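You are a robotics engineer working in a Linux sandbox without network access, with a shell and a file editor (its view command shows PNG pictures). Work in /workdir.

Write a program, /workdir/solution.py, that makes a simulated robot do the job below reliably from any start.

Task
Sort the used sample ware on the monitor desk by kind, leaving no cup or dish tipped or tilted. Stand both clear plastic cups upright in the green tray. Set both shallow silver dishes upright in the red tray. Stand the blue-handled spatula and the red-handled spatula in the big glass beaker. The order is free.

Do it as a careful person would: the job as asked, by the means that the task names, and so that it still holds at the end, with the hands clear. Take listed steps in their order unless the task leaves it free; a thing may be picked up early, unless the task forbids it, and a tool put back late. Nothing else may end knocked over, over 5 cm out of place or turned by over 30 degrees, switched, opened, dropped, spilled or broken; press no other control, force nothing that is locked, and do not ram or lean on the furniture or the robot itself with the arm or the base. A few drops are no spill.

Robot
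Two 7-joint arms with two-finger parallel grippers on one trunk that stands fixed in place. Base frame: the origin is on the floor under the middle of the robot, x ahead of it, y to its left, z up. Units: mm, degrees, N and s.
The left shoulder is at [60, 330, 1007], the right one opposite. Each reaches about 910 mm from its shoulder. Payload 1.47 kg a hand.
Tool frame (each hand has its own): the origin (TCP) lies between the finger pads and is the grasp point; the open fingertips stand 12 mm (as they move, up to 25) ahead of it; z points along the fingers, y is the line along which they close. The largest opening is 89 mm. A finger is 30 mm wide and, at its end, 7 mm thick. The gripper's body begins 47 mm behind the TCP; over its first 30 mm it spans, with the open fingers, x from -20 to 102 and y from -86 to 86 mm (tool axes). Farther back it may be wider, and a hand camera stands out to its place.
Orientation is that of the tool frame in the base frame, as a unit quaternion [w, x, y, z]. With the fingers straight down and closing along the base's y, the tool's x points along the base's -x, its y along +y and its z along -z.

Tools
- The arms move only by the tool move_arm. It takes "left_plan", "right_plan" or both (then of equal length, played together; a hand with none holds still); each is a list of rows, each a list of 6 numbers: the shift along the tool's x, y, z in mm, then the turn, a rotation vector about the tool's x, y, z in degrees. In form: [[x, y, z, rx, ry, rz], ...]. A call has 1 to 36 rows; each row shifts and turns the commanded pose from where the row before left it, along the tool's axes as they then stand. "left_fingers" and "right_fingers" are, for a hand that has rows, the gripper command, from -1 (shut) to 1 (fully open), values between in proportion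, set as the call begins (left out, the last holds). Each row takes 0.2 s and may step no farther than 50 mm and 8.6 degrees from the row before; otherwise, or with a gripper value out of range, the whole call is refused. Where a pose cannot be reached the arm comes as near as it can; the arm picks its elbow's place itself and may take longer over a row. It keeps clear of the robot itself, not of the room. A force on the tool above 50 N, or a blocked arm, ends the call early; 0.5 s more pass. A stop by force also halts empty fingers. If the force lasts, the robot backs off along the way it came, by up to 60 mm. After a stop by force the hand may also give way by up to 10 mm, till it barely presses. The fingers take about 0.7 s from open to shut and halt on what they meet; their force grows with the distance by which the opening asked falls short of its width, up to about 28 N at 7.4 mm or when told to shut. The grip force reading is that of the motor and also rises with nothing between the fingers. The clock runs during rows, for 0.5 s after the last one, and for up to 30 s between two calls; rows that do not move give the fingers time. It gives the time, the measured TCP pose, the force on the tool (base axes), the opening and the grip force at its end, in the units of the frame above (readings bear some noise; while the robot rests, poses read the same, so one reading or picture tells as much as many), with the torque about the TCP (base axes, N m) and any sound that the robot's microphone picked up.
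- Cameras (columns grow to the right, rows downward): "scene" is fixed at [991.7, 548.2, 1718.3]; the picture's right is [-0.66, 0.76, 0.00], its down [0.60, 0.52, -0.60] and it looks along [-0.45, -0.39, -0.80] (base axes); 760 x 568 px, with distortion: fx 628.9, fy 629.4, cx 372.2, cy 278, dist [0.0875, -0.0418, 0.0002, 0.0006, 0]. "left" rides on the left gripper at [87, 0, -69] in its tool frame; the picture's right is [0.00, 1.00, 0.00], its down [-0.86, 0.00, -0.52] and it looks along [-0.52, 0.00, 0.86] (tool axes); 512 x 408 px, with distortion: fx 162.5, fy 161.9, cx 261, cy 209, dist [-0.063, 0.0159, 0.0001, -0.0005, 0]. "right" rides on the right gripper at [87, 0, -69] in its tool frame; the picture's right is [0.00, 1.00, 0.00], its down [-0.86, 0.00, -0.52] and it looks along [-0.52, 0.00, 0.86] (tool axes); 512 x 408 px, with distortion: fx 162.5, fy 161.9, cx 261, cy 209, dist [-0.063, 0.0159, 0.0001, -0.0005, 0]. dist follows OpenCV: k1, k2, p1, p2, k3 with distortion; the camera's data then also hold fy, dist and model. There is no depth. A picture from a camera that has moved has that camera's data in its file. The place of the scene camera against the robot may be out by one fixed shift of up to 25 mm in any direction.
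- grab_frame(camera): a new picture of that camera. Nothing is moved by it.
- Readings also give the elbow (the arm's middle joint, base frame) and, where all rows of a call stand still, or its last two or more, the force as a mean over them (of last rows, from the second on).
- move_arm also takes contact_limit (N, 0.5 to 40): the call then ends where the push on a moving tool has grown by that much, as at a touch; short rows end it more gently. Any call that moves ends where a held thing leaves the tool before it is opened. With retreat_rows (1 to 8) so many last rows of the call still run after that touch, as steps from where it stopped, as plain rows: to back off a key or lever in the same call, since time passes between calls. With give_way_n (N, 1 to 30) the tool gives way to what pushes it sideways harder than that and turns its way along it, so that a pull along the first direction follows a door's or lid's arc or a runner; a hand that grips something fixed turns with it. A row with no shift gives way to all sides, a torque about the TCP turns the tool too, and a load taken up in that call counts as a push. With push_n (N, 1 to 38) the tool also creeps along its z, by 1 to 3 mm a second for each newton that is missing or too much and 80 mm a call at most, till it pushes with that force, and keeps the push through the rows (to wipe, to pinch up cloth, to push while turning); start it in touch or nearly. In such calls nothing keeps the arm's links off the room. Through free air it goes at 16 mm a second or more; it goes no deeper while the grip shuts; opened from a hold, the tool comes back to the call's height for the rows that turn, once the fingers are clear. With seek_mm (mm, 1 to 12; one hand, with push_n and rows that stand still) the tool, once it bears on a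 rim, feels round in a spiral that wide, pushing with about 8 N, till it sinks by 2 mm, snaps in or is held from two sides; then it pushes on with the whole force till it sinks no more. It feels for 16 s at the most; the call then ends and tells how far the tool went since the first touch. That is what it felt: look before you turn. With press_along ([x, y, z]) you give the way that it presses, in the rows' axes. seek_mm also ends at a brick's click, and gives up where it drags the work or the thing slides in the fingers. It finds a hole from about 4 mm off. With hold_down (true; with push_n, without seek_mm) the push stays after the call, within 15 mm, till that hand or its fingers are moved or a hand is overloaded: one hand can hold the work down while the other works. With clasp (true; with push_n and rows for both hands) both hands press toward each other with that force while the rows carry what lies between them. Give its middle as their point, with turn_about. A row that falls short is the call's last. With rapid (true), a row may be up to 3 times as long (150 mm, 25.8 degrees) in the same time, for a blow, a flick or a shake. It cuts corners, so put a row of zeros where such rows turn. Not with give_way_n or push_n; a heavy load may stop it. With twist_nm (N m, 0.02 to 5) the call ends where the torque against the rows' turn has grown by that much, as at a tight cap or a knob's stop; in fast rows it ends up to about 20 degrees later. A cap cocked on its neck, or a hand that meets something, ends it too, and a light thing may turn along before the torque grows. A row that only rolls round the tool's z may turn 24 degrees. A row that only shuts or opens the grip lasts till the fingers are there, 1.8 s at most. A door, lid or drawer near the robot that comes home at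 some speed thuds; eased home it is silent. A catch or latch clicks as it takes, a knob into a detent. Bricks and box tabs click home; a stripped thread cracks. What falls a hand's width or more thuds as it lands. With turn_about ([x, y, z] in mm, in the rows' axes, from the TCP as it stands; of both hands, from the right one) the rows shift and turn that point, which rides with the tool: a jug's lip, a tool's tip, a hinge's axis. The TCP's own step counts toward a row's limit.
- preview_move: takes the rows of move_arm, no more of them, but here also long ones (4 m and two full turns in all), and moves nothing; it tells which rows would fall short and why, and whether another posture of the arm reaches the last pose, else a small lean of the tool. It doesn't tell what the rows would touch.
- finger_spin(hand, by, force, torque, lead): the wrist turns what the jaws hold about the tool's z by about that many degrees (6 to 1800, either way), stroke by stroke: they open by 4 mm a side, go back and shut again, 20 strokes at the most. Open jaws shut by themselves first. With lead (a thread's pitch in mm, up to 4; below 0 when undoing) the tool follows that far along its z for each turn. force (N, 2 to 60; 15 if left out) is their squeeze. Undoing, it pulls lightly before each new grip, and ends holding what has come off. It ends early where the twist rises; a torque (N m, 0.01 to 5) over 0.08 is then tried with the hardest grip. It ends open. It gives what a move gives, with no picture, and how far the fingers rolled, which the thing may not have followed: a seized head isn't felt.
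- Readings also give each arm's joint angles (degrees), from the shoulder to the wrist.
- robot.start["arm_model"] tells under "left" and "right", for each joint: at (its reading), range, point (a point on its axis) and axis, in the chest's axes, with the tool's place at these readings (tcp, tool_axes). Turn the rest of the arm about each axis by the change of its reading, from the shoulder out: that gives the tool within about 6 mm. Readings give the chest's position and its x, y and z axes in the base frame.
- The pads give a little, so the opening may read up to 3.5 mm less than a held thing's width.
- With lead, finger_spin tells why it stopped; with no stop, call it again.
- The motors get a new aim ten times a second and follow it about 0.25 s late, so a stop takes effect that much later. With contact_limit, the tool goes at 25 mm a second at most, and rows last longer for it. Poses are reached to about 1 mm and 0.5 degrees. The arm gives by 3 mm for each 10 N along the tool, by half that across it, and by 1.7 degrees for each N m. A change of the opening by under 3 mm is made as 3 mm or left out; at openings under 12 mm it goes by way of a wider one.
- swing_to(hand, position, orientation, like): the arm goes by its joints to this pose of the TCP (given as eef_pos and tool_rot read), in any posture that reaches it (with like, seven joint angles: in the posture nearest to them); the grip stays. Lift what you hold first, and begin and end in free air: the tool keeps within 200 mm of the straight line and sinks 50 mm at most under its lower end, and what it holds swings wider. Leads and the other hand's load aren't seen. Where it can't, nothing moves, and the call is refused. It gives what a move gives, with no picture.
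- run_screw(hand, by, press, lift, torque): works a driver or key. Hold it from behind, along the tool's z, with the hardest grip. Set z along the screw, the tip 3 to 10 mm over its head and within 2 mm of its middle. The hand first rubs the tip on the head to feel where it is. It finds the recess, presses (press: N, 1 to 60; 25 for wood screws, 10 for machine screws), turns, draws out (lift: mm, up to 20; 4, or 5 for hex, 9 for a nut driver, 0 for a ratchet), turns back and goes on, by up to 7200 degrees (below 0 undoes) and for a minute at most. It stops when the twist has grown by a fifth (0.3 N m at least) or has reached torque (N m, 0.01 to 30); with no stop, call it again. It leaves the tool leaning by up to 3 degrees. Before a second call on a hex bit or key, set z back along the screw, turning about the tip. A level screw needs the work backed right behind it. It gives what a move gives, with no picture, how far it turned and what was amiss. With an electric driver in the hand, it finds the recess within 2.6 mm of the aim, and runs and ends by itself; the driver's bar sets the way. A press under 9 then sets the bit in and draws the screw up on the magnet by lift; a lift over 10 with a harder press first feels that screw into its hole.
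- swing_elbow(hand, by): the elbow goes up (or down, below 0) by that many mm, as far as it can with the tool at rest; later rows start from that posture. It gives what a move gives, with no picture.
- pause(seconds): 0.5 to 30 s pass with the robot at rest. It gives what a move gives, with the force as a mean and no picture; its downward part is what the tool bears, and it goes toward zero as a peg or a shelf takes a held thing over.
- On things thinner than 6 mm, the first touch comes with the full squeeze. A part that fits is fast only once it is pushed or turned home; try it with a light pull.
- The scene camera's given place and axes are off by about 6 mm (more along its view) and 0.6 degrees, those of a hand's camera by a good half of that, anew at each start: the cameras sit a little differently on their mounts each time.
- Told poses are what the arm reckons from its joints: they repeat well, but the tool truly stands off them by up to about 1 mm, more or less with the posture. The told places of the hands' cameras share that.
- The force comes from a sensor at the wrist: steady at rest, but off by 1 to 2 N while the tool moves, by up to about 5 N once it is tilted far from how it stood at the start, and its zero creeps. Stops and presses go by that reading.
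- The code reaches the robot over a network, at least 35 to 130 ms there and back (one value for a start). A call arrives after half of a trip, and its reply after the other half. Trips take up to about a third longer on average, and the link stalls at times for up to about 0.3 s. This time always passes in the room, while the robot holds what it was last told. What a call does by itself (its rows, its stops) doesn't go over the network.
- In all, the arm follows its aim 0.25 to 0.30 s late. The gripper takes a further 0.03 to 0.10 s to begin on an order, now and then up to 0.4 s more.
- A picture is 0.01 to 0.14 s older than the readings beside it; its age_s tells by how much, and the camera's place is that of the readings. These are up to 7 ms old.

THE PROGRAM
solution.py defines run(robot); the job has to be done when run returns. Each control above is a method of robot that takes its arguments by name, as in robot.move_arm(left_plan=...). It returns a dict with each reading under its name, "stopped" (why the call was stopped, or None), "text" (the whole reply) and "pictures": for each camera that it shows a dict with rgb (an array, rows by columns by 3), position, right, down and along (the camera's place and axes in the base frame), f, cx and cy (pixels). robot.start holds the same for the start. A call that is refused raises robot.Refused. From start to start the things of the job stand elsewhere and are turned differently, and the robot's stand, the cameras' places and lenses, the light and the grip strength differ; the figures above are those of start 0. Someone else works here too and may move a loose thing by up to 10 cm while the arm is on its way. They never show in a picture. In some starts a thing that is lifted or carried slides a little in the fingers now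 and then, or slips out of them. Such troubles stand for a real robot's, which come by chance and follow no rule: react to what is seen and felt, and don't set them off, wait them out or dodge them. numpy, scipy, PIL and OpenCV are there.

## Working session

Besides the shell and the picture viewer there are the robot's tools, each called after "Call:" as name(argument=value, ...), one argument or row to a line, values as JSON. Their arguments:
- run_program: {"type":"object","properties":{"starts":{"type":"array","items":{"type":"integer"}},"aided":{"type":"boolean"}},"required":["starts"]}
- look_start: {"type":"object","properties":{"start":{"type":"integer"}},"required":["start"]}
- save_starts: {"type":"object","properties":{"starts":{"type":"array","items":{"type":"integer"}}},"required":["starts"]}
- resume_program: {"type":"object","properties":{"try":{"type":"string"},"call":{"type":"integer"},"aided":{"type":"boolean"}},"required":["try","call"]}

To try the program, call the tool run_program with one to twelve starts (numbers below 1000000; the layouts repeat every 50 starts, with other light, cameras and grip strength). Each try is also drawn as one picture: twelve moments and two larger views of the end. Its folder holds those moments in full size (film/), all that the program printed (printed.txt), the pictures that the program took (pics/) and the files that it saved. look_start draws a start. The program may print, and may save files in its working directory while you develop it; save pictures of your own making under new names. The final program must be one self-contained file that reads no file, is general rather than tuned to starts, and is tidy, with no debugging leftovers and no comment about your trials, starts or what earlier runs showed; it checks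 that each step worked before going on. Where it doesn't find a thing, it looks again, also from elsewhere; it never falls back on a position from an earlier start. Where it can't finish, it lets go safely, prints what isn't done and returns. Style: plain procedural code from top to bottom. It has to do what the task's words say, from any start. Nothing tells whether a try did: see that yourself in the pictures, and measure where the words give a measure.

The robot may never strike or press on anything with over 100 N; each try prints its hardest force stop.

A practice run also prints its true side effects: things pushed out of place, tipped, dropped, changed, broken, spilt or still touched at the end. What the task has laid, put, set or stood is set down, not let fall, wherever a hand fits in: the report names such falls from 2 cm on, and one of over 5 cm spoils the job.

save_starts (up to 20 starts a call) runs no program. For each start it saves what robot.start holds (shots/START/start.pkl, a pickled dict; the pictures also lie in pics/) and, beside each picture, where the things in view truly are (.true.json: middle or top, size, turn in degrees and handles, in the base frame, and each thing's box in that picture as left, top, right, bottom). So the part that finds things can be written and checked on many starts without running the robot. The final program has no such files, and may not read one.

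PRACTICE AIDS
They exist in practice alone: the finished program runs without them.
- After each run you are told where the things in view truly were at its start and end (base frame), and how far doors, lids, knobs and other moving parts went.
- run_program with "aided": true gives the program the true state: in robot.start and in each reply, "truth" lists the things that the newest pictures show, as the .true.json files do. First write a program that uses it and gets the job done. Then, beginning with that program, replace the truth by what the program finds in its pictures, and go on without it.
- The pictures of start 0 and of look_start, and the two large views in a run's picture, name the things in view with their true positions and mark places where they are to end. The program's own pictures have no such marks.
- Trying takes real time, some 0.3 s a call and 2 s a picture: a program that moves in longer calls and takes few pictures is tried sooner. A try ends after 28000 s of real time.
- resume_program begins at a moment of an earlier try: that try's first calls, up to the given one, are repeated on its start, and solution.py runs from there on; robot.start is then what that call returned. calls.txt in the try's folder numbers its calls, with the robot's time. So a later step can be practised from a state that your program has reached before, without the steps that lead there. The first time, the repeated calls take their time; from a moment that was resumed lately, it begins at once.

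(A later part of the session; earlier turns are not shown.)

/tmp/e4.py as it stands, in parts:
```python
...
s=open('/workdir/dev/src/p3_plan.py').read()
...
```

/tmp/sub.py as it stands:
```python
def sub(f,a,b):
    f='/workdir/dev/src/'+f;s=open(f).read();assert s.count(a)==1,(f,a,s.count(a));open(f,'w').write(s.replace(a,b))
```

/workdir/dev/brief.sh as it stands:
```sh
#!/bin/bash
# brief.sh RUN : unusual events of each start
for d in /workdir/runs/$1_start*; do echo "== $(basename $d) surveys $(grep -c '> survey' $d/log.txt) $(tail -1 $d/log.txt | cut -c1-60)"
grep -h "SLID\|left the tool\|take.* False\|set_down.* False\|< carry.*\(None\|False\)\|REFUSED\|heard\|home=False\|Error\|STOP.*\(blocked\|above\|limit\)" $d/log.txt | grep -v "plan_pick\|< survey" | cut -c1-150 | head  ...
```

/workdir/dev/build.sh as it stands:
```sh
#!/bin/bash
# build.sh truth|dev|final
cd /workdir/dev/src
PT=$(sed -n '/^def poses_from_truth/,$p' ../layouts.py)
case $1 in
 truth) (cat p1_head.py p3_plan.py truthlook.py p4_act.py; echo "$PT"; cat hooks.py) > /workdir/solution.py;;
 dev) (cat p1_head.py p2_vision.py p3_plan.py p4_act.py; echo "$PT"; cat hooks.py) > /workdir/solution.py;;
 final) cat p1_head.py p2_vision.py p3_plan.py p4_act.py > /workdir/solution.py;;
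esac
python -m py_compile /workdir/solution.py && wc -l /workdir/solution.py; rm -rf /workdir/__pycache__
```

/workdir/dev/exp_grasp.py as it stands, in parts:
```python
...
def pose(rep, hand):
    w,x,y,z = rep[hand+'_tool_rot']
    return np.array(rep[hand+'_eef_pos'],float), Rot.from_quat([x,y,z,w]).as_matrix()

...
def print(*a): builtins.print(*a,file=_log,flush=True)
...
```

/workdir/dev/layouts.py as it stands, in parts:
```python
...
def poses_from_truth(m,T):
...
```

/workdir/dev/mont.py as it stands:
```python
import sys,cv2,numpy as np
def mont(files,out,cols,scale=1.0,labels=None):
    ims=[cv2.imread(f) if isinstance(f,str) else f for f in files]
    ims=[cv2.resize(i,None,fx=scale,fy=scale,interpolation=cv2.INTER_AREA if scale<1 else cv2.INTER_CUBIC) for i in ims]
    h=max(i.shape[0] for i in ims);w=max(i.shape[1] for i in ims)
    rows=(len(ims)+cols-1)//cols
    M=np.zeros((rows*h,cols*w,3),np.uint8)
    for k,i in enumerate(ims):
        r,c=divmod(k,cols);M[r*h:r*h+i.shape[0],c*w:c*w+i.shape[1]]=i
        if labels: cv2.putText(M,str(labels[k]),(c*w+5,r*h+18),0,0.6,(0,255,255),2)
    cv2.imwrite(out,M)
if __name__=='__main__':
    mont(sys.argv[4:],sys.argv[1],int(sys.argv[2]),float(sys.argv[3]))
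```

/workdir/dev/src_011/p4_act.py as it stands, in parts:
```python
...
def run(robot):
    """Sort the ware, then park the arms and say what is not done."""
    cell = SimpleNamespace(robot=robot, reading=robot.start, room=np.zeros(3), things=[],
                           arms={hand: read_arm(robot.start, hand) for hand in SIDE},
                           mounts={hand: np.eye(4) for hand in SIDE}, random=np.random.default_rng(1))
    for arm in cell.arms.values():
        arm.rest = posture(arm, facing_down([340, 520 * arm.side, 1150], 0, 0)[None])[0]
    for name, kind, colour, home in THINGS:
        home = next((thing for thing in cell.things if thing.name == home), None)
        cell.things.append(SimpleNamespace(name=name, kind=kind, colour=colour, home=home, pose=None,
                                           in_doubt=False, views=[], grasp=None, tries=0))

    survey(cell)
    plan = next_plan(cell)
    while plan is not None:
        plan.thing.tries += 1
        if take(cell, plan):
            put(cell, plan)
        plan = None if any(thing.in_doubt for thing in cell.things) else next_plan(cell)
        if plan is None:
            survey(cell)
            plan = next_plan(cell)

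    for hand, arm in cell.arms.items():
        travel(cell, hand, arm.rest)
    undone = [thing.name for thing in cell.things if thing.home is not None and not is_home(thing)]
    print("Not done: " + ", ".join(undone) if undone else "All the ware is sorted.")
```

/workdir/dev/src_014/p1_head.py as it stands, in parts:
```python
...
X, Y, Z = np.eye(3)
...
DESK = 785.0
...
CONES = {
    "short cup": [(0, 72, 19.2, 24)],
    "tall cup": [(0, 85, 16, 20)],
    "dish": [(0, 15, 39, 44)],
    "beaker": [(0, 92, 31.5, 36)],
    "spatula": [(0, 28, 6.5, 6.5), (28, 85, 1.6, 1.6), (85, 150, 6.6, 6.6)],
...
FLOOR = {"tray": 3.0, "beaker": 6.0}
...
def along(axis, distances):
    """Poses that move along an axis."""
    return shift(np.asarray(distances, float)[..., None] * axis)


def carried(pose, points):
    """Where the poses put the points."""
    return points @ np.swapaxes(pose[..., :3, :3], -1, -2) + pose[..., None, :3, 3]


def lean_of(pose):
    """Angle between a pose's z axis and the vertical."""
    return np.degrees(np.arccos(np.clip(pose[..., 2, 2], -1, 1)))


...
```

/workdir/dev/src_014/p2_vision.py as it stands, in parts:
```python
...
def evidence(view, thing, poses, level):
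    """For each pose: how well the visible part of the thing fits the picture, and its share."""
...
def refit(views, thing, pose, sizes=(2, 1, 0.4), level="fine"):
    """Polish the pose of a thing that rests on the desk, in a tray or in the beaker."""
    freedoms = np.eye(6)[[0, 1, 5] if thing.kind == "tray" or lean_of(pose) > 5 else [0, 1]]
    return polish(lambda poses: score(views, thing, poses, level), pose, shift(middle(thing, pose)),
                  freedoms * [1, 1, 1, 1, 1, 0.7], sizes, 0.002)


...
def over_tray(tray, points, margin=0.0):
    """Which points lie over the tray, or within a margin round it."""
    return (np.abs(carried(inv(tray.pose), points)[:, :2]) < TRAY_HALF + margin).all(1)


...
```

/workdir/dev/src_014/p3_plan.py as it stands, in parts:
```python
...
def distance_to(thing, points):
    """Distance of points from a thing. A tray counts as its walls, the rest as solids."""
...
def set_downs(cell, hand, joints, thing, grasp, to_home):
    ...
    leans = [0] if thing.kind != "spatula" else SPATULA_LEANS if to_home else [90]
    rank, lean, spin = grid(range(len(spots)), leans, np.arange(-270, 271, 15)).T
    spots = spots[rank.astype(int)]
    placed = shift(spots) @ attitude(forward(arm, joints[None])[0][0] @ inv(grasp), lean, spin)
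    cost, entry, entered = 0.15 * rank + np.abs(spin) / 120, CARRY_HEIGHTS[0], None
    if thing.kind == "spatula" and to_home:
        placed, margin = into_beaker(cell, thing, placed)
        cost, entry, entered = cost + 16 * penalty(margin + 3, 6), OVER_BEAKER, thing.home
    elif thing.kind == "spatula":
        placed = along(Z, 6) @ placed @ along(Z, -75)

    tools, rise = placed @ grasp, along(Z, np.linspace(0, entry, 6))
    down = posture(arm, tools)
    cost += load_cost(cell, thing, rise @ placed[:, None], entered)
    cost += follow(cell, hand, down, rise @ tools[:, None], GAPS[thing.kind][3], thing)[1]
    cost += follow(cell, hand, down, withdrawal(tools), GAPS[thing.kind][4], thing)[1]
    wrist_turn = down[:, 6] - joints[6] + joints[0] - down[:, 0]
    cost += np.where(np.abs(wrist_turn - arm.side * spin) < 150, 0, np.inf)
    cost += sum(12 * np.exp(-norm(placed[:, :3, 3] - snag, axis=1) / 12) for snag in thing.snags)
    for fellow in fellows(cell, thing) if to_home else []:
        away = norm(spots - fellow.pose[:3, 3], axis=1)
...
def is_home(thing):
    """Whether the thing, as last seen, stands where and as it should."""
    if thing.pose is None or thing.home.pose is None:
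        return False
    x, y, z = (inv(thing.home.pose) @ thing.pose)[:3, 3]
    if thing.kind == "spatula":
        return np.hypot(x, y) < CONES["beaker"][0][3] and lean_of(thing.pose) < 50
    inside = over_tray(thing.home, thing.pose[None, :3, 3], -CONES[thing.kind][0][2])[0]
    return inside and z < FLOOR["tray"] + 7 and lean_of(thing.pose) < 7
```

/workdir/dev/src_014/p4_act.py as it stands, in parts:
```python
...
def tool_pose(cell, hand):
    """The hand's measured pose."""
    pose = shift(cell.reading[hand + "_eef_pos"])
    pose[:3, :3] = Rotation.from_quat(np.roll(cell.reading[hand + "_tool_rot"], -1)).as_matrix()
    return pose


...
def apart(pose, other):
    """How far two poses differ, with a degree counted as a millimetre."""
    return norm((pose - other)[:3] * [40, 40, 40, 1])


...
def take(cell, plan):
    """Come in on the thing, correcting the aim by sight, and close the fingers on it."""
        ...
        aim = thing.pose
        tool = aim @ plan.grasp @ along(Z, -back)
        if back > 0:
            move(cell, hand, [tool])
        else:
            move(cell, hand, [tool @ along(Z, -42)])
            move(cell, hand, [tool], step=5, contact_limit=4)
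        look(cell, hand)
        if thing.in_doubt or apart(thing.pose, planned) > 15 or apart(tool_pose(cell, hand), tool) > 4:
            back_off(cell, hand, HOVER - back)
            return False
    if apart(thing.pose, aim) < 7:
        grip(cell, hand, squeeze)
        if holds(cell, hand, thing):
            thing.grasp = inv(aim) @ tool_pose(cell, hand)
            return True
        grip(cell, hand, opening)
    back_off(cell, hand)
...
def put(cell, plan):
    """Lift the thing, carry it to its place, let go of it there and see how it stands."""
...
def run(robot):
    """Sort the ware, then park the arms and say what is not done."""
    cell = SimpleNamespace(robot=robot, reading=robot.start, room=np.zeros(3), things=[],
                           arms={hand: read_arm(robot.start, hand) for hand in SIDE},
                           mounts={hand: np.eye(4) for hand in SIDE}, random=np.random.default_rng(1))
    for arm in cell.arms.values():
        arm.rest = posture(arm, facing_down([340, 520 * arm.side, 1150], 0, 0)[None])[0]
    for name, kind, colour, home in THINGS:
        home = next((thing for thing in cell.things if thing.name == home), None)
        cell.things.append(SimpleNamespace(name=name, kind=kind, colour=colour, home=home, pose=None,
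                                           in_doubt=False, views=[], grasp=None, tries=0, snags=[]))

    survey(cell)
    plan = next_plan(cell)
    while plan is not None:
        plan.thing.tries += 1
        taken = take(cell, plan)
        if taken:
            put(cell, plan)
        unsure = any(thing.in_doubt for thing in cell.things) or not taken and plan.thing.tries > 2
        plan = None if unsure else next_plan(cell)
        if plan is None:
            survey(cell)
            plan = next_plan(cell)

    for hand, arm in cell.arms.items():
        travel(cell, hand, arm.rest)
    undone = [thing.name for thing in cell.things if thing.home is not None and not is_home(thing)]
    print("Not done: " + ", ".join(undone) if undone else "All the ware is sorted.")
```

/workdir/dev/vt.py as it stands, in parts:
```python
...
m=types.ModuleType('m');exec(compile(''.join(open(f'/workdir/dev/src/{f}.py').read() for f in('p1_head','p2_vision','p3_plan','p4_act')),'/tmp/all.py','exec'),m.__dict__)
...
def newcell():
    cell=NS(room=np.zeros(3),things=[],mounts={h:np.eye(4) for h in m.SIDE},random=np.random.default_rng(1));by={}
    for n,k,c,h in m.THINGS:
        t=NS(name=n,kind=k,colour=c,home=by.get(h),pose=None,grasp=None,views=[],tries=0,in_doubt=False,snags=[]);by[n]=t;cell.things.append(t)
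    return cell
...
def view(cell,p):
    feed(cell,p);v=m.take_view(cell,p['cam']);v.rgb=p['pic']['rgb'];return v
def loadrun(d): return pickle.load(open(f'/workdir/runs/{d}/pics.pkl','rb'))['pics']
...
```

```bash
cd /workdir; export OMP_NUM_THREADS=1 OPENBLAS_NUM_THREADS=1; cat > /tmp/t32.py <<'E'
import sys,glob; sys.path.insert(0,'/workdir/dev')
from vt import *
from numpy.linalg import norm
for d in sorted(glob.glob('/workdir/runs/014_*/pics.pkl')):
    d=d.split('/')[-2];P=loadrun(d);cell=newcell();T=poses_from_truth(m,[t for p in P[:8] for t in p['truth']])[0];o=[]
    for p in P:
        w=p['tag'].split()
        if w[0]=='carry' and w[-1]=='True':
            home=cell.things[{'spatula':2,'cup':0,'dish':1}[w[-2]]];pose=T[home.name if home.kind=='tray' else 'beaker'][0]
            v=view(cell,p);f,s=m.evidence(v,home,pose[None],'fine');r=m.refit([v],home,pose)[1]
            if w[-2]=='spatula': o.append('%.0f:%.2f/%.2f'%(norm(pose[:3,3]-v.camera[:3,3]),s[0],r))
    print(d,*o)
E
python /tmp/t32.py;  grep -B16 -A3 "take first dish False" runs/014_start60/log.txt | cut -c1-170; grep -B8 -A3 "put second dish home=False" runs/014_start60/log.txt runs/014_start59/log.txt -h| cut -c1-220
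```

```text
014_start54 234:1.00/0.34 179:0.00/0.00 247:1.00/0.36 183:0.07/0.00
014_start56 265:1.00/0.40 213:0.32/0.17 364:0.13/0.02
014_start59 313:1.00/0.43 282:1.00/0.51 259:1.00/0.34 215:0.32/0.06
014_start60 234:0.28/0.08 181:0.00/0.00 338:0.00/0.00 341:0.10/0.02
014_start61 233:0.23/0.18 216:0.33/0.16 192:0.00/0.00 181:0.00/0.00
014_start62 272:0.87/0.59 252:0.67/0.40 301:1.00/0.44 257:0.71/0.44
014_start63 295:0.65/0.39 282:1.00/0.55 278:1.00/0.47 219:0.39/0.24
014_start64 250:1.00/0.44 180:0.00/0.00 249:1.00/0.40 186:0.09/0.00
 #139 pic 44 right 
    ~ second dish  MOVED 15 (670,-407,796 l0) r0.62 e2
< put second dish home=True doubt=False (3s)
< plan_pick first dish True right cost 17.2 z [-24.2  24.2 -94. ] x [70.7 70.7  0. ] (5s)
< plan_pick red spatula True left cost 14.3 z [  -0.   -0. -100.] x [-84.  -54.3   0. ] (6s)
< plan_pick blue spatula True left cost 12.5 z [   0.    0. -100.] x [98.1 19.6  0. ] (8s)
> take first dish
 #140 t303 swin r [582, -13, 918] [24, 36, 0, 76, 19, 77, -26] gap 14.7  
 #141 t305 move r [581, -12, 918]  gap 21.9  
 #142 t306 move r [582, -12, 918]  gap 21.9  
 #143 pic 45 right 
    ~ first dish   (520,49,792 l0) r0.75 e1
 #144 t308 move r [566, 5, 856]  gap 21.9  dish(557,46,793 y-86 t0)
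 #145 pic 46 right dish(560,46,793 y-86 t0)
    ~ first dish  MOVED 38 (558,45,792 l0) r0.71 e2
 #146 t310 move r [581, -12, 917]  gap 21.9  dish(601,42,793 y-88 t0)
< take first dish False (1s)
< plan_pick first dish True right cost 19.1 z [ 24.2 -24.2 -94. ] x [70.7 70.7  0. ] (4s)
< plan_pick red spatula True left cost 15.3 z [   0.    0. -100.] x [-84.3 -53.9   0. ] (5s)
< plan_pick blue spatula True left cost 11.8 z [   0.    0. -100.] x [98.1 19.6  0. ] (6s)
> take first dish
 #147 t326 swin r [498, 106, 918] [50, 33, 2, 81, -22, 70, 16] gap 21.9  
 #148 t328 move r [498, 107, 918]  gap 21.9  
 #149 t328 move r [498, 106, 917]  gap 21.9  
 #150 pic 47 right 
    ~ first dish  MOVED 44 (602,41,792 l0) r0.65 e2
 #151 t330 move r [498, 106, 917]  gap 21.9  
< take first dish False (0s)
< plan_pick first dish True right cost 17.5 z [ 29.6 -17.1 -94. ] x [50.  86.6  0. ] (4s)
< plan_pick red spatula True left cost 15.4 z [   0.    0. -100.] x [-84.3 -53.9   0. ] (5s)
< plan_pick blue spatula True left cost 11.5 z [   0.    0. -100.] x [98.1 19.6  0. ] (6s)
 #84 t183 move r [686, -190, 851]  gap 7.2  dish(709,-229,832 y-90 t3)
 #85 pic 25 right 
 > carry right second dish True
  #86 t188 move r [664, -269, 879]  gap 0.0 STOP 8 (right hand): the held thing left the tool; the commanded pose is no F[0.0, 0.9, 0.2] dish(692,-287,803 y-70 t14)
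 < carry right second dish True None (1s)
 #87 t190 move r [664, -269, 879]  gap 14.7  dish(693,-282,793 y-71 t0)
 #88 t191 move r [641, -238, 982]  gap 14.7  
 #89 pic 26 right 
< put second dish home=False doubt=True (3s)
> survey 
 #90 t194 swin r [518, -412, 1124] [19, -9, -19, 103, -20, 79, -13] gap 14.7  
 #91 t195 swin r [340, -520, 1150] [20, -33, -35, 110, -19, 98, -14] gap 14.7  
--
 > carry right second dish True
  #124 t267 move r [615, -332, 881] [11, 20, -5, 108, -23, 52, 6] gap 4.8  dish(627,-378,859 y-92 t3)
  #125 pic 40 right 
  #126 t270 move r [501, -362, 880]  gap 0.0 STOP 8 (right hand): the held thing left the tool; the commanded pose is no F[-0.1, 0.2, -0.3] dish(539,-402,807 y-96 t18)
 < carry right second dish True None (1s)
 #127 t271 move r [501, -362, 880]  gap 14.7  
 #128 t273 move r [492, -326, 983]  gap 14.7  
 #129 pic 41 right 
< put second dish home=False doubt=True (2s)
> survey 
 #130 t276 swin r [340, -520, 1150] [20, -33, -35, 110, -19, 98, -14] gap 14.7  
 #131 t278 swin l [579, 316, 985] [22, 10, -23, 103, 4, 68, 59] gap 67.6  
```

```bash
cd /workdir; export OMP_NUM_THREADS=1 OPENBLAS_NUM_THREADS=1; cat > /tmp/e5.py <<'E'
exec(open('/tmp/sub.py').read())
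sub('p3_plan.py','''    x, y, z = (inv(thing.home.pose) @ thing.pose)[:3, 3]
    if thing.kind == "spatula":
        return np.hypot(x, y) < CONES["beaker"][0][3] and lean_of(thing.pose) < 50
    inside = over_tray(thing.home, thing.pose[None, :3, 3], -CONES[thing.kind][0][2])[0]
    return inside and z < FLOOR["tray"] + 7 and lean_of(thing.pose) < 7
''','''    if thing.kind == "spatula":
        return distance_to(thing.home, carried(thing.pose, 55 * Z[None]))[0] < 3 and lean_of(thing.pose) < 50
    inside = over_tray(thing.home, thing.pose[None, :3, 3], -CONES[thing.kind][0][2])[0]
    return inside and thing.pose[2, 3] < DESK + FLOOR["tray"] + 7 and lean_of(thing.pose) < 7
''')
sub('p3_plan.py','''        placed = along(Z, 6) @ placed @ along(Z, -75)
''','''        placed = along(Z, 6) @ placed @ along(Z, -75)
        cost += 3 * (1 + placed[:, 0, 2])      # a blade that points away from the robot is easy to take
''')
sub('p4_act.py','''        if thing.in_doubt or apart(thing.pose, planned) > 15 or apart(tool_pose(cell, hand), tool) > 4:
''','''        as_planned = apart(thing.pose, planned) < 15 and apart(tool_pose(cell, hand), tool) < 4
        if thing.in_doubt or is_home(thing) or not as_planned:
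''')
sub('p4_act.py','''        taken = take(cell, plan)
        if taken:
            put(cell, plan)
        unsure = any(thing.in_doubt for thing in cell.things) or not taken and plan.thing.tries > 2
''','''        if take(cell, plan):
            put(cell, plan)
        unsure = any(thing.in_doubt for thing in cell.things) or plan.thing.tries > 1 and not is_home(plan.thing)
''')
E
python /tmp/e5.py; (SPAT=1 python dev/plantest.py 2 6 18 > /tmp/o1 & SPAT=1 python dev/plantest.py 19 20 25 > /tmp/o2; wait) ; cat /tmp/o1 /tmp/o2; (SPAT=1 ROOM=-50,-100 python dev/plantest.py 0 2 3 5 6 7 8 11 13 15 > /tmp/o1 & SPAT=1 ROOM=0,-100 python dev/plantest.py 0 2 3 5 6 7 8 11 13 15 > /tmp/o2; wait) ; cat /tmp/o1 /tmp/o2
```

```text
2 [0. 0.] red l c8 t30 h38 L5 | blu l RELAY c5 t20 h38 L90 | blu l c19 t0 h57 L5  23s
6 [0. 0.] red l c10 t15 h38 L5 | blu l c47 t20 h65 L19  11s
18 [  0. -50.] red l c6 t30 h38 L5 | blu r RELAY c3 t0 h38 L90 | blu l c19 t0 h38 L5  26s
19 [   0. -100.] red l c7 t45 h38 L5 | blu r RELAY c4 t0 h38 L90 | blu l c23 t0 h38 L12  23s
20 [0. 0.] blu l c15 t0 h38 L5 | red l REV c31 t0 h65 L5  13s
25 [   0. -100.] red l c8 t15 h38 L5 | blu r RELAY c6 t20 h38 L90 | blu l c21 t0 h38 L5  23s
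0 [ -50 -100] red l c9 t30 h38 L5 | blu r c16 t30 h38 L5  17s
2 [ -50 -100] red l c8 t30 h38 L5 | blu l RELAY c6 t20 h38 L90 | blu l c17 t0 h54 L5  18s
3 [ -50 -100] blu r c10 t30 h38 L5 | red r c35 t0 h65 L12  16s
5 [ -50 -100] red l c11 t15 h38 L5 | blu l c25 t0 h38 L5  17s
6 [ -50 -100] red l c10 t15 h38 L5 | blu l RELAY c8 t20 h38 L90 | blu l c19 t0 h38 L5  33s
7 [ -50 -100] blu l c10 t15 h38 L5 | red l c20 t0 h38 L5  19s
8 [ -50 -100] red l c7 t30 h38 L5 | blu l c23 t0 h38 L5  18s
11 [ -50 -100] red l c8 t15 h38 L5 | blu l c17 t0 h38 L5  16s
13 [ -50 -100] red l c9 t15 h38 L5 | blu l c13 t30 h38 L5  16s
15 [ -50 -100] red r c9 t15 h38 L5 | blu r c16 t30 h38 L5  16s
0 [   0 -100] red l c9 t30 h38 L5 | blu r c15 t30 h38 L5  20s
2 [   0 -100] red l c9 t30 h38 L5 | blu l RELAY c13 t20 h38 L90 | blu r c18 t0 h51 L5  20s
3 [   0 -100] blu r c10 t15 h38 L5 | red r REV c36 t0 h120 L5  14s
5 [   0 -100] red l c12 t15 h38 L5 | blu r RELAY c3 t0 h38 L90 | blu l c21 t0 h38 L5  29s
6 [   0 -100] red l c13 t0 h38 L5 | blu r RELAY c8 t20 h38 L90 | blu l c20 t0 h38 L5  37s
7 [   0 -100] blu l c13 t15 h38 L5 | red l c22 t0 h38 L5  20s
8 [   0 -100] red l c7 t45 h38 L5 | blu r RELAY c6 t0 h38 L90 | blu l c20 t0 h38 L5  29s
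11 [   0 -100] red l c9 t15 h38 L5 | blu l c18 t0 h38 L5  11s
13 [   0 -100] red l c10 t15 h38 L5 | blu l c13 t30 h38 L5  13s
15 [   0 -100] red r c8 t15 h38 L5 | blu r c14 t30 h38 L5  11s
```

```bash
cd /workdir; dev/build.sh dev; rm -rf dev/src_014; cp -r dev/src dev/src_015
```

```text
1226 /workdir/solution.py
```

Call:
run_program(
  starts=[56,65,66,67,68,69,70,71],
  aided=true,
)

```text
start 56: the program ran to its end; ended at 408 s after 204 calls; force stops 0; side effects: none; picture: runs/015_start56/film.png
truly, at the start (base frame, mm): tall sample cup middle [554.0, -36.0, 828.0], turned 18.0 degrees; passed tray top [529.0, 380.0, 788.0], turned 98.0 degrees; sample cup middle [673.0, 76.0, 821.0], turned -62.0 degrees; weighing dish middle [520.0, 150.0, 793.0], turned -90.0 degrees; rejected tray top [598.0, -367.0, 788.0], turned -75.0 degrees; weighing dish middle [710.0, -130.0, 793.0], turned -90.0 degrees; lab spatula middle [529.0, 50.0, 791.0], turned -166.0 degrees; mixing beaker middle [743.0, 380.0, 831.0], turned -18.0 degrees; lab spatula middle [539.0, -119.0, 791.0], turned 157.0 degrees; passed tray middle [529.0, 380.0, 796.0], turned 98.0 degrees
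truly, at the end (base frame, mm): tall sample cup middle [533.0, 421.0, 831.0], turned 19.0 degrees; passed tray top [529.0, 380.0, 788.0], turned 98.0 degrees; sample cup middle [527.0, 343.0, 824.0], turned -108.0 degrees; weighing dish middle [575.0, -327.0, 795.0], turned 17.0 degrees; rejected tray top [598.0, -367.0, 788.0], turned -75.0 degrees; weighing dish middle [627.0, -405.0, 795.0], turned -104.0 degrees; lab spatula middle [742.0, 391.0, 855.0], turned -107.0 degrees; mixing beaker middle [743.0, 380.0, 831.0], turned -18.0 degrees; lab spatula middle [756.0, 386.0, 857.0], turned -121.0 degrees; melt flow tester start button middle [569.0, -692.0, 847.0], slid to -0.0 (shut 0.0, open 4.0); passed tray middle [529.0, 380.0, 796.0], turned 98.0 degrees; melt flow tester heat button middle [569.0, -726.0, 847.0], slid to -0.0 (shut 0.0, open 4.0); melt flow tester purge button middle [569.0, -760.0, 847.0], slid to -0.0 (shut 0.0, open 4.0)
truly, parts that move: die plug knob slides from 0 (shut) to 35 (open) mm: 0 at the start, 0 to 0 on the way, 0 at the end; melt flow tester start button slides from 0 (shut) to 4 (open) mm: -0 at the start, -0 to -0 on the way, -0 at the end; melt flow tester heat button slides from 0 (shut) to 4 (open) mm: -0 at the start, -0 to -0 on the way, -0 at the end; melt flow tester purge button slides from 0 (shut) to 4 (open) mm: -0 at the start, -0 to -0 on the way, -0 at the end; computer power button slides from 0 (shut) to 4 (open) mm: -0 at the start, -0 to -0 on the way, -0 at the end; melt flow tester cut button slides from 0 (shut) to 4 (open) mm: -0 at the start, -0 to -0 on the way, -0 at the end; melt flow tester power switch turns from 0 (shut) to 24 (open) degrees: -0 at the start, -0 to -0 on the way, -0 at the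 end; near chair seat turns from 0 (shut) to 360 (open) degrees: -0 at the start, -0 to -0 on the way, -0 at the end
All the ware is sorted.

start 65: the program ran to its end; ended at 402 s after 196 calls; force stops 0; side effects: none; picture: runs/015_start65/film.png
truly, at the start (base frame, mm): tall sample cup middle [668.0, 31.0, 828.0], turned -121.0 degrees; passed tray top [699.0, 379.0, 788.0], turned 179.0 degrees; sample cup middle [619.0, 187.0, 821.0], turned 161.0 degrees; weighing dish middle [520.0, 150.0, 793.0], turned -90.0 degrees; rejected tray top [537.0, -343.0, 788.0], turned 142.0 degrees; weighing dish middle [710.0, -130.0, 793.0], turned -90.0 degrees; lab spatula middle [545.0, 48.0, 791.0], turned -29.0 degrees; mixing beaker middle [512.0, 256.0, 831.0], turned -180.0 degrees; lab spatula middle [500.0, -91.0, 791.0], turned 80.0 degrees
truly, at the end (base frame, mm): tall sample cup middle [741.0, 388.0, 831.0], turned -76.0 degrees; passed tray top [699.0, 379.0, 788.0], turned 179.0 degrees; sample cup middle [664.0, 381.0, 824.0], turned 162.0 degrees; weighing dish middle [510.0, -303.0, 795.0], turned -149.0 degrees; rejected tray top [537.0, -343.0, 788.0], turned 142.0 degrees; weighing dish middle [566.0, -379.0, 795.0], turned -102.0 degrees; lab spatula middle [509.0, 266.0, 855.0], turned -70.0 degrees; mixing beaker middle [512.0, 256.0, 831.0], turned -180.0 degrees; lab spatula middle [493.0, 260.0, 861.0], turned -83.0 degrees; melt flow tester start button middle [569.0, -692.0, 847.0], slid to -0.0 (shut 0.0, open 4.0); melt flow tester heat button middle [569.0, -726.0, 847.0], slid to -0.0 (shut 0.0, open 4.0); rejected tray middle [537.0, -343.0, 796.0], turned 142.0 degrees; melt flow tester purge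 button middle [569.0, -760.0, 847.0], slid to -0.0 (shut 0.0, open 4.0)
truly, parts that move: die plug knob slides from 0 (shut) to 35 (open) mm: 0 at the start, 0 to 0 on the way, 0 at the end; melt flow tester start button slides from 0 (shut) to 4 (open) mm: -0 at the start, -0 to -0 on the way, -0 at the end; melt flow tester heat button slides from 0 (shut) to 4 (open) mm: -0 at the start, -0 to -0 on the way, -0 at the end; melt flow tester purge button slides from 0 (shut) to 4 (open) mm: -0 at the start, -0 to -0 on the way, -0 at the end; computer power button slides from 0 (shut) to 4 (open) mm: -0 at the start, -0 to -0 on the way, -0 at the end; melt flow tester cut button slides from 0 (shut) to 4 (open) mm: -0 at the start, -0 to -0 on the way, -0 at the end; melt flow tester power switch turns from 0 (shut) to 24 (open) degrees: -0 at the start, -0 to -0 on the way, -0 at the end; near chair seat turns from 0 (shut) to 360 (open) degrees: -0 at the start, -0 to -0 on the way, -0 at the end
All the ware is sorted.

start 66: the program ran to its end; ended at 399 s after 197 calls; force stops 0; side effects: none; picture: runs/015_start66/film.png
truly, at the start (base frame, mm): tall sample cup middle [675.0, -78.0, 828.0], turned -2.0 degrees; passed tray top [525.0, 434.0, 788.0], turned 156.0 degrees; sample cup middle [630.0, -13.0, 821.0], turned 53.0 degrees; weighing dish middle [481.0, 42.0, 793.0], turned 175.0 degrees; rejected tray top [562.0, -360.0, 788.0], turned 78.0 degrees; weighing dish middle [710.0, -230.0, 793.0], turned -90.0 degrees; lab spatula middle [608.0, 111.0, 791.0], turned 79.0 degrees; mixing beaker middle [707.0, 226.0, 831.0], turned 103.0 degrees; lab spatula middle [476.0, -145.0, 791.0], turned -117.0 degrees
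truly, at the end (base frame, mm): tall sample cup middle [488.0, 476.0, 831.0], turned 164.0 degrees; passed tray top [525.0, 434.0, 788.0], turned 156.0 degrees; sample cup middle [568.0, 427.0, 824.0], turned 24.0 degrees; weighing dish middle [539.0, -400.0, 795.0], turned 145.0 degrees; rejected tray top [562.0, -360.0, 788.0], turned 78.0 degrees; weighing dish middle [565.0, -312.0, 795.0], turned -26.0 degrees; lab spatula middle [707.0, 239.0, 857.0], turned -117.0 degrees; mixing beaker middle [707.0, 226.0, 831.0], turned 103.0 degrees; lab spatula middle [717.0, 230.0, 855.0], turned -132.0 degrees; passed tray middle [525.0, 434.0, 796.0], turned 156.0 degrees
truly, parts that move: computer power button slides from 0 (shut) to 4 (open) mm: -0 at the start, -0 to -0 on the way, -0 at the end; melt flow tester start button slides from 0 (shut) to 4 (open) mm: -0 at the start, -0 to -0 on the way, -0 at the end; melt flow tester heat button slides from 0 (shut) to 4 (open) mm: -0 at the start, -0 to -0 on the way, -0 at the end; near chair seat turns from 0 (shut) to 360 (open) degrees: -0 at the start, -0 to -0 on the way, -0 at the end; far chair seat turns from 0 (shut) to 360 (open) degrees: -0 at the start, -0 to -0 on the way, -0 at the end
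All the ware is sorted.

start 67: the program ran to its end; ended at 413 s after 196 calls; force stops 0; side effects: none; picture: runs/015_start67/film.png
truly, at the start (base frame, mm): tall sample cup middle [664.0, -11.0, 828.0], turned -67.0 degrees; passed tray top [583.0, 473.0, 788.0], turned -30.0 degrees; sample cup middle [651.0, 183.0, 821.0], turned 156.0 degrees; weighing dish middle [520.0, 150.0, 793.0], turned -90.0 degrees; rejected tray top [544.0, -382.0, 788.0], turned 162.0 degrees; weighing dish middle [710.0, -130.0, 793.0], turned -90.0 degrees; lab spatula middle [554.0, 33.0, 791.0], turned 40.0 degrees; mixing beaker middle [750.0, 147.0, 831.0], turned -40.0 degrees; lab spatula middle [530.0, -50.0, 791.0], turned 0.0 degrees; passed tray middle [583.0, 473.0, 796.0], turned -30.0 degrees; computer monitor middle [935.0, 385.0, 1062.0], turned -90.0 degrees; computer power button middle [827.0, 85.0, 914.0], slid to -0.0 (shut 0.0, open 4.0)
truly, at the end (base frame, mm): tall sample cup middle [554.0, 501.0, 831.0], turned -66.0 degrees; passed tray top [583.0, 473.0, 788.0], turned -30.0 degrees; sample cup middle [613.0, 449.0, 824.0], turned 130.0 degrees; weighing dish middle [590.0, -403.0, 795.0], turned 137.0 degrees; rejected tray top [544.0, -382.0, 788.0], turned 162.0 degrees; weighing dish middle [500.0, -383.0, 795.0], turned 16.0 degrees; lab spatula middle [757.0, 139.0, 854.0], turned 124.0 degrees; mixing beaker middle [750.0, 147.0, 831.0], turned -40.0 degrees; lab spatula middle [745.0, 131.0, 864.0], turned 136.0 degrees; melt flow tester start button middle [569.0, -692.0, 847.0], slid to -0.0 (shut 0.0, open 4.0); melt flow tester heat button middle [569.0, -726.0, 847.0], slid to -0.0 (shut 0.0, open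 4.0); rejected tray middle [544.0, -382.0, 796.0], turned 162.0 degrees; passed tray middle [583.0, 473.0, 796.0], turned -30.0 degrees; melt flow tester purge button middle [569.0, -760.0, 847.0], slid to -0.0 (shut 0.0, open 4.0)
truly, parts that move: computer power button slides from 0 (shut) to 4 (open) mm: -0 at the start, -0 to -0 on the way, -0 at the end; die plug knob slides from 0 (shut) to 35 (open) mm: 0 at the start, 0 to 0 on the way, 0 at the end; melt flow tester start button slides from 0 (shut) to 4 (open) mm: -0 at the start, -0 to -0 on the way, -0 at the end; melt flow tester heat button slides from 0 (shut) to 4 (open) mm: -0 at the start, -0 to -0 on the way, -0 at the end; melt flow tester purge button slides from 0 (shut) to 4 (open) mm: -0 at the start, -0 to -0 on the way, -0 at the end; melt flow tester cut button slides from 0 (shut) to 4 (open) mm: -0 at the start, -0 to -0 on the way, -0 at the end; melt flow tester power switch turns from 0 (shut) to 24 (open) degrees: -0 at the start, -0 to -0 on the way, -0 at the end; near chair seat turns from 0 (shut) to 360 (open) degrees: -0 at the start, -0 to -0 on the way, -0 at the end
All the ware is sorted.

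start 68: the program ran to its end; ended at 429 s after 214 calls; force stops 0; side effects: none; picture: runs/015_start68/film.png
truly, at the start (base frame, mm): tall sample cup middle [575.0, -43.0, 828.0], turned -111.0 degrees; passed tray top [505.0, 368.0, 788.0], turned 97.0 degrees; sample cup middle [674.0, 86.0, 821.0], turned 156.0 degrees; weighing dish middle [537.0, 127.0, 793.0], turned -177.0 degrees; rejected tray top [582.0, -407.0, 788.0], turned -125.0 degrees; weighing dish middle [710.0, -180.0, 793.0], turned -90.0 degrees; lab spatula middle [530.0, -20.0, 791.0], turned -90.0 degrees; mixing beaker middle [677.0, 431.0, 831.0], turned -108.0 degrees; lab spatula middle [540.0, -184.0, 791.0], turned 53.0 degrees; passed tray middle [505.0, 368.0, 796.0], turned 97.0 degrees
truly, at the end (base frame, mm): tall sample cup middle [510.0, 408.0, 831.0], turned -156.0 degrees; passed tray top [505.0, 368.0, 788.0], turned 97.0 degrees; sample cup middle [503.0, 330.0, 824.0], turned 95.0 degrees; weighing dish middle [617.0, -372.0, 795.0], turned -178.0 degrees; rejected tray top [582.0, -407.0, 788.0], turned -125.0 degrees; weighing dish middle [572.0, -453.0, 795.0], turned -149.0 degrees; lab spatula middle [678.0, 441.0, 855.0], turned -120.0 degrees; mixing beaker middle [677.0, 431.0, 831.0], turned -108.0 degrees; lab spatula middle [689.0, 434.0, 856.0], turned -133.0 degrees; die plug knob middle [713.0, -694.0, 1052.0], slid to 0.0 (shut 0.0, open 35.0); passed tray middle [505.0, 368.0, 796.0], turned 97.0 degrees; melt flow tester start button middle [569.0, -742.0, 847.0], slid to -0.0 (shut 0.0, open 4.0); rejected tray middle [582.0, -407.0, 796.0], turned -125.0 degrees
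truly, parts that move: die plug knob slides from 0 (shut) to 35 (open) mm: 0 at the start, 0 to 0 on the way, 0 at the end; melt flow tester start button slides from 0 (shut) to 4 (open) mm: -0 at the start, -0 to -0 on the way, -0 at the end; computer power button slides from 0 (shut) to 4 (open) mm: -0 at the start, -0 to -0 on the way, -0 at the end; melt flow tester heat button slides from 0 (shut) to 4 (open) mm: -0 at the start, -0 to -0 on the way, -0 at the end; melt flow tester purge button slides from 0 (shut) to 4 (open) mm: -0 at the start, -0 to -0 on the way, -0 at the end; melt flow tester cut button slides from 0 (shut) to 4 (open) mm: -0 at the start, -0 to -0 on the way, -0 at the end; near chair seat turns from 0 (shut) to 360 (open) degrees: -0 at the start, -0 to -0 on the way, -0 at the end
All the ware is sorted.

start 69: the program ran to its end; ended at 879 s after 437 calls; force stops 0; side effects: none; picture: runs/015_start69/film.png
truly, at the start (base frame, mm): tall sample cup middle [665.0, -111.0, 828.0], turned 76.0 degrees; passed tray top [562.0, 305.0, 788.0], turned 92.0 degrees; sample cup middle [636.0, 89.0, 821.0], turned -111.0 degrees; weighing dish middle [522.0, 66.0, 793.0], turned 2.0 degrees; rejected tray top [526.0, -431.0, 788.0], turned 36.0 degrees; weighing dish middle [710.0, -230.0, 793.0], turned -90.0 degrees; lab spatula middle [530.0, -70.0, 791.0], turned -90.0 degrees; mixing beaker middle [733.0, 320.0, 831.0], turned 51.0 degrees; lab spatula middle [601.0, -98.0, 791.0], turned 97.0 degrees
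truly, at the end (base frame, mm): tall sample cup middle [569.0, 347.0, 831.0], turned 134.0 degrees; passed tray top [562.0, 305.0, 788.0], turned 92.0 degrees; sample cup middle [557.0, 267.0, 824.0], turned -170.0 degrees; weighing dish middle [554.0, -395.0, 795.0], turned 38.0 degrees; rejected tray top [526.0, -431.0, 788.0], turned 36.0 degrees; weighing dish middle [499.0, -470.0, 795.0], turned -149.0 degrees; lab spatula middle [740.0, 327.0, 854.0], turned -113.0 degrees; mixing beaker middle [733.0, 318.0, 831.0], turned 49.0 degrees; lab spatula middle [727.0, 307.0, 853.0], turned 68.0 degrees; rejected tray middle [526.0, -431.0, 796.0], turned 36.0 degrees
truly, parts that move: die plug knob slides from 0 (shut) to 35 (open) mm: 0 at the start, 0 to 0 on the way, 0 at the end; computer power button slides from 0 (shut) to 4 (open) mm: -0 at the start, -0 to -0 on the way, -0 at the end; melt flow tester start button slides from 0 (shut) to 4 (open) mm: -0 at the start, -0 to -0 on the way, -0 at the end; melt flow tester heat button slides from 0 (shut) to 4 (open) mm: -0 at the start, -0 to -0 on the way, -0 at the end; near chair seat turns from 0 (shut) to 360 (open) degrees: -0 at the start, -0 to -0 on the way, -0 at the end
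All the ware is sorted.

start 70: the program ran to its end; ended at 403 s after 191 calls; force stops 0; side effects: none; picture: runs/015_start70/film.png
truly, at the start (base frame, mm): tall sample cup middle [680.0, -28.0, 828.0], turned 156.0 degrees; passed tray top [726.0, 446.0, 788.0], turned 88.0 degrees; sample cup middle [613.0, 118.0, 821.0], turned 179.0 degrees; weighing dish middle [520.0, 150.0, 793.0], turned -90.0 degrees; rejected tray top [525.0, -343.0, 788.0], turned -115.0 degrees; weighing dish middle [710.0, -130.0, 793.0], turned -90.0 degrees; lab spatula middle [506.0, 39.0, 791.0], turned 146.0 degrees; mixing beaker middle [739.0, 217.0, 831.0], turned 94.0 degrees; lab spatula middle [573.0, -76.0, 791.0], turned 178.0 degrees; melt flow tester start button middle [569.0, -692.0, 847.0], slid to -0.0 (shut 0.0, open 4.0); melt flow tester heat button middle [569.0, -726.0, 847.0], slid to -0.0 (shut 0.0, open 4.0); melt flow tester purge button middle [569.0, -760.0, 847.0], slid to -0.0 (shut 0.0, open 4.0); melt flow tester cut button middle [569.0, -794.0, 847.0], slid to -0.0 (shut 0.0, open 4.0); rejected tray middle [525.0, -343.0, 796.0], turned -115.0 degrees; melt flow tester power switch middle [568.0, -827.0, 846.0], turned to -0.0 degrees (shut 0.0, open 24.0)
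truly, at the end (base frame, mm): tall sample cup middle [709.0, 482.0, 831.0], turned -114.0 degrees; passed tray top [726.0, 446.0, 788.0], turned 88.0 degrees; sample cup middle [709.0, 403.0, 824.0], turned -120.0 degrees; weighing dish middle [538.0, -300.0, 795.0], turned -74.0 degrees; rejected tray top [525.0, -343.0, 788.0], turned -115.0 degrees; weighing dish middle [493.0, -378.0, 795.0], turned 58.0 degrees; lab spatula middle [754.0, 216.0, 858.0], turned -135.0 degrees; mixing beaker middle [739.0, 217.0, 831.0], turned 94.0 degrees; lab spatula middle [742.0, 227.0, 855.0], turned -135.0 degrees; melt flow tester start button middle [569.0, -692.0, 847.0], slid to -0.0 (shut 0.0, open 4.0); melt flow tester heat button middle [569.0, -726.0, 847.0], slid to -0.0 (shut 0.0, open 4.0); rejected tray middle [525.0, -343.0, 796.0], turned -115.0 degrees
truly, parts that move: melt flow tester start button slides from 0 (shut) to 4 (open) mm: -0 at the start, -0 to -0 on the way, -0 at the end; melt flow tester heat button slides from 0 (shut) to 4 (open) mm: -0 at the start, -0 to -0 on the way, -0 at the end; melt flow tester purge button slides from 0 (shut) to 4 (open) mm: -0 at the start, -0 to -0 on the way, -0 at the end; melt flow tester cut button slides from 0 (shut) to 4 (open) mm: -0 at the start, -0 to -0 on the way, -0 at the end; melt flow tester power switch turns from 0 (shut) to 24 (open) degrees: -0 at the start, -0 to -0 on the way, -0 at the end; computer power button slides from 0 (shut) to 4 (open) mm: -0 at the start, -0 to -0 on the way, -0 at the end; near chair seat turns from 0 (shut) to 360 (open) degrees: -0 at the start, -0 to -0 on the way, -0 at the end
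All the ware is sorted.

start 71: the program ran to its end; ended at 382 s after 188 calls; force stops 0; side effects: none; picture: runs/015_start71/film.png
truly, at the start (base frame, mm): tall sample cup middle [663.0, 40.0, 828.0], turned -50.0 degrees; passed tray top [523.0, 364.0, 788.0], turned -6.0 degrees; sample cup middle [643.0, 190.0, 821.0], turned -77.0 degrees; weighing dish middle [520.0, 150.0, 793.0], turned -90.0 degrees; rejected tray top [549.0, -384.0, 788.0], turned -162.0 degrees; weighing dish middle [710.0, -130.0, 793.0], turned -90.0 degrees; lab spatula middle [551.0, -64.0, 791.0], turned 123.0 degrees; mixing beaker middle [771.0, 242.0, 831.0], turned -164.0 degrees; lab spatula middle [474.0, -98.0, 791.0], turned 89.0 degrees
truly, at the end (base frame, mm): tall sample cup middle [485.0, 380.0, 831.0], turned -123.0 degrees; passed tray top [523.0, 364.0, 788.0], turned -6.0 degrees; sample cup middle [562.0, 358.0, 824.0], turned -77.0 degrees; weighing dish middle [592.0, -357.0, 795.0], turned -77.0 degrees; rejected tray top [549.0, -384.0, 788.0], turned -162.0 degrees; weighing dish middle [512.0, -414.0, 795.0], turned -179.0 degrees; lab spatula middle [774.0, 255.0, 857.0], turned -135.0 degrees; mixing beaker middle [771.0, 242.0, 831.0], turned -164.0 degrees; lab spatula middle [782.0, 243.0, 855.0], turned -149.0 degrees; die plug knob middle [713.0, -644.0, 1052.0], slid to 0.0 (shut 0.0, open 35.0); melt flow tester start button middle [569.0, -692.0, 847.0], slid to -0.0 (shut 0.0, open 4.0); melt flow tester heat button middle [569.0, -726.0, 847.0], slid to -0.0 (shut 0.0, open 4.0); passed tray middle [523.0, 364.0, 796.0], turned -6.0 degrees; rejected tray middle [549.0, -384.0, 796.0], turned -162.0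 degrees; melt flow tester purge button middle [569.0, -760.0, 847.0], slid to -0.0 (shut 0.0, open 4.0)
truly, parts that move: die plug knob slides from 0 (shut) to 35 (open) mm: 0 at the start, 0 to 0 on the way, 0 at the end; melt flow tester start button slides from 0 (shut) to 4 (open) mm: -0 at the start, -0 to -0 on the way, -0 at the end; melt flow tester heat button slides from 0 (shut) to 4 (open) mm: -0 at the start, -0 to -0 on the way, -0 at the end; melt flow tester purge button slides from 0 (shut) to 4 (open) mm: -0 at the start, -0 to -0 on the way, -0 at the end; computer power button slides from 0 (shut) to 4 (open) mm: -0 at the start, -0 to -0 on the way, -0 at the end; melt flow tester cut button slides from 0 (shut) to 4 (open) mm: -0 at the start, -0 to -0 on the way, -0 at the end; near chair seat turns from 0 (shut) to 360 (open) degrees: -0 at the start, -0 to -0 on the way, -0 at the end; left desk outlet switch turns from 0 (shut) to 24 (open) degrees: 24 at the start, 24 to 24 on the way, 24 at the end
All the ware is sorted.
```

```bash
cd /workdir; dev/brief.sh 015
```

```text
== 015_start56 surveys 2 cpu 186
< take red spatula False (2s)
== 015_start65 surveys 2 cpu 142
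< take short cup False (1s)
== 015_start66 surveys 2 cpu 137
< take second dish False (2s)
== 015_start67 surveys 2 cpu 128
== 015_start68 surveys 2 cpu 149
 < carry right red spatula False [591.4  59.6 791. ] (2s)
< put red spatula home=False doubt=False (3s)
== 015_start69 surveys 7 cpu 311
< take first dish False (1s)
< take first dish False (1s)
  #146 t338 move r [672, -87, 853] [28, 38, -2, 86, -22, 51, -10] gap 0.0 STOP 11 (right hand): the held thing left the tool; the commanded pose is n 
 < carry right first dish True None (1s)
< put first dish home=False doubt=True (2s)
 #190 t429 move r [658, -45, 853]  gap 0.0 STOP 2 (right hand): the held thing left the tool; the commanded pose is no F[0.0, 0.0, -0.4] dish(689,-75,
< put first dish home=False doubt=True (0s)
 #236 t526 move l [531, -4, 853]  gap 0.0 STOP 2 (left hand): the held thing left the tool; the commanded pose is now F[0.0, 0.2, 0.5] spat(531,-67,79
< put blue spatula home=False doubt=True (0s)
  #304 t655 move l [648, 162, 931] [32, 31, -17, 82, -1, 68, -86] gap 0.0 STOP 15 (left hand): the held thing left the tool; the commanded pose is no 
 < carry left blue spatula True None (0s)
< put blue spatula home=False doubt=True (1s)
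== 015_start70 surveys 2 cpu 125
== 015_start71 surveys 2 cpu 119
    ~ SLID first dish 8 lean 5
```

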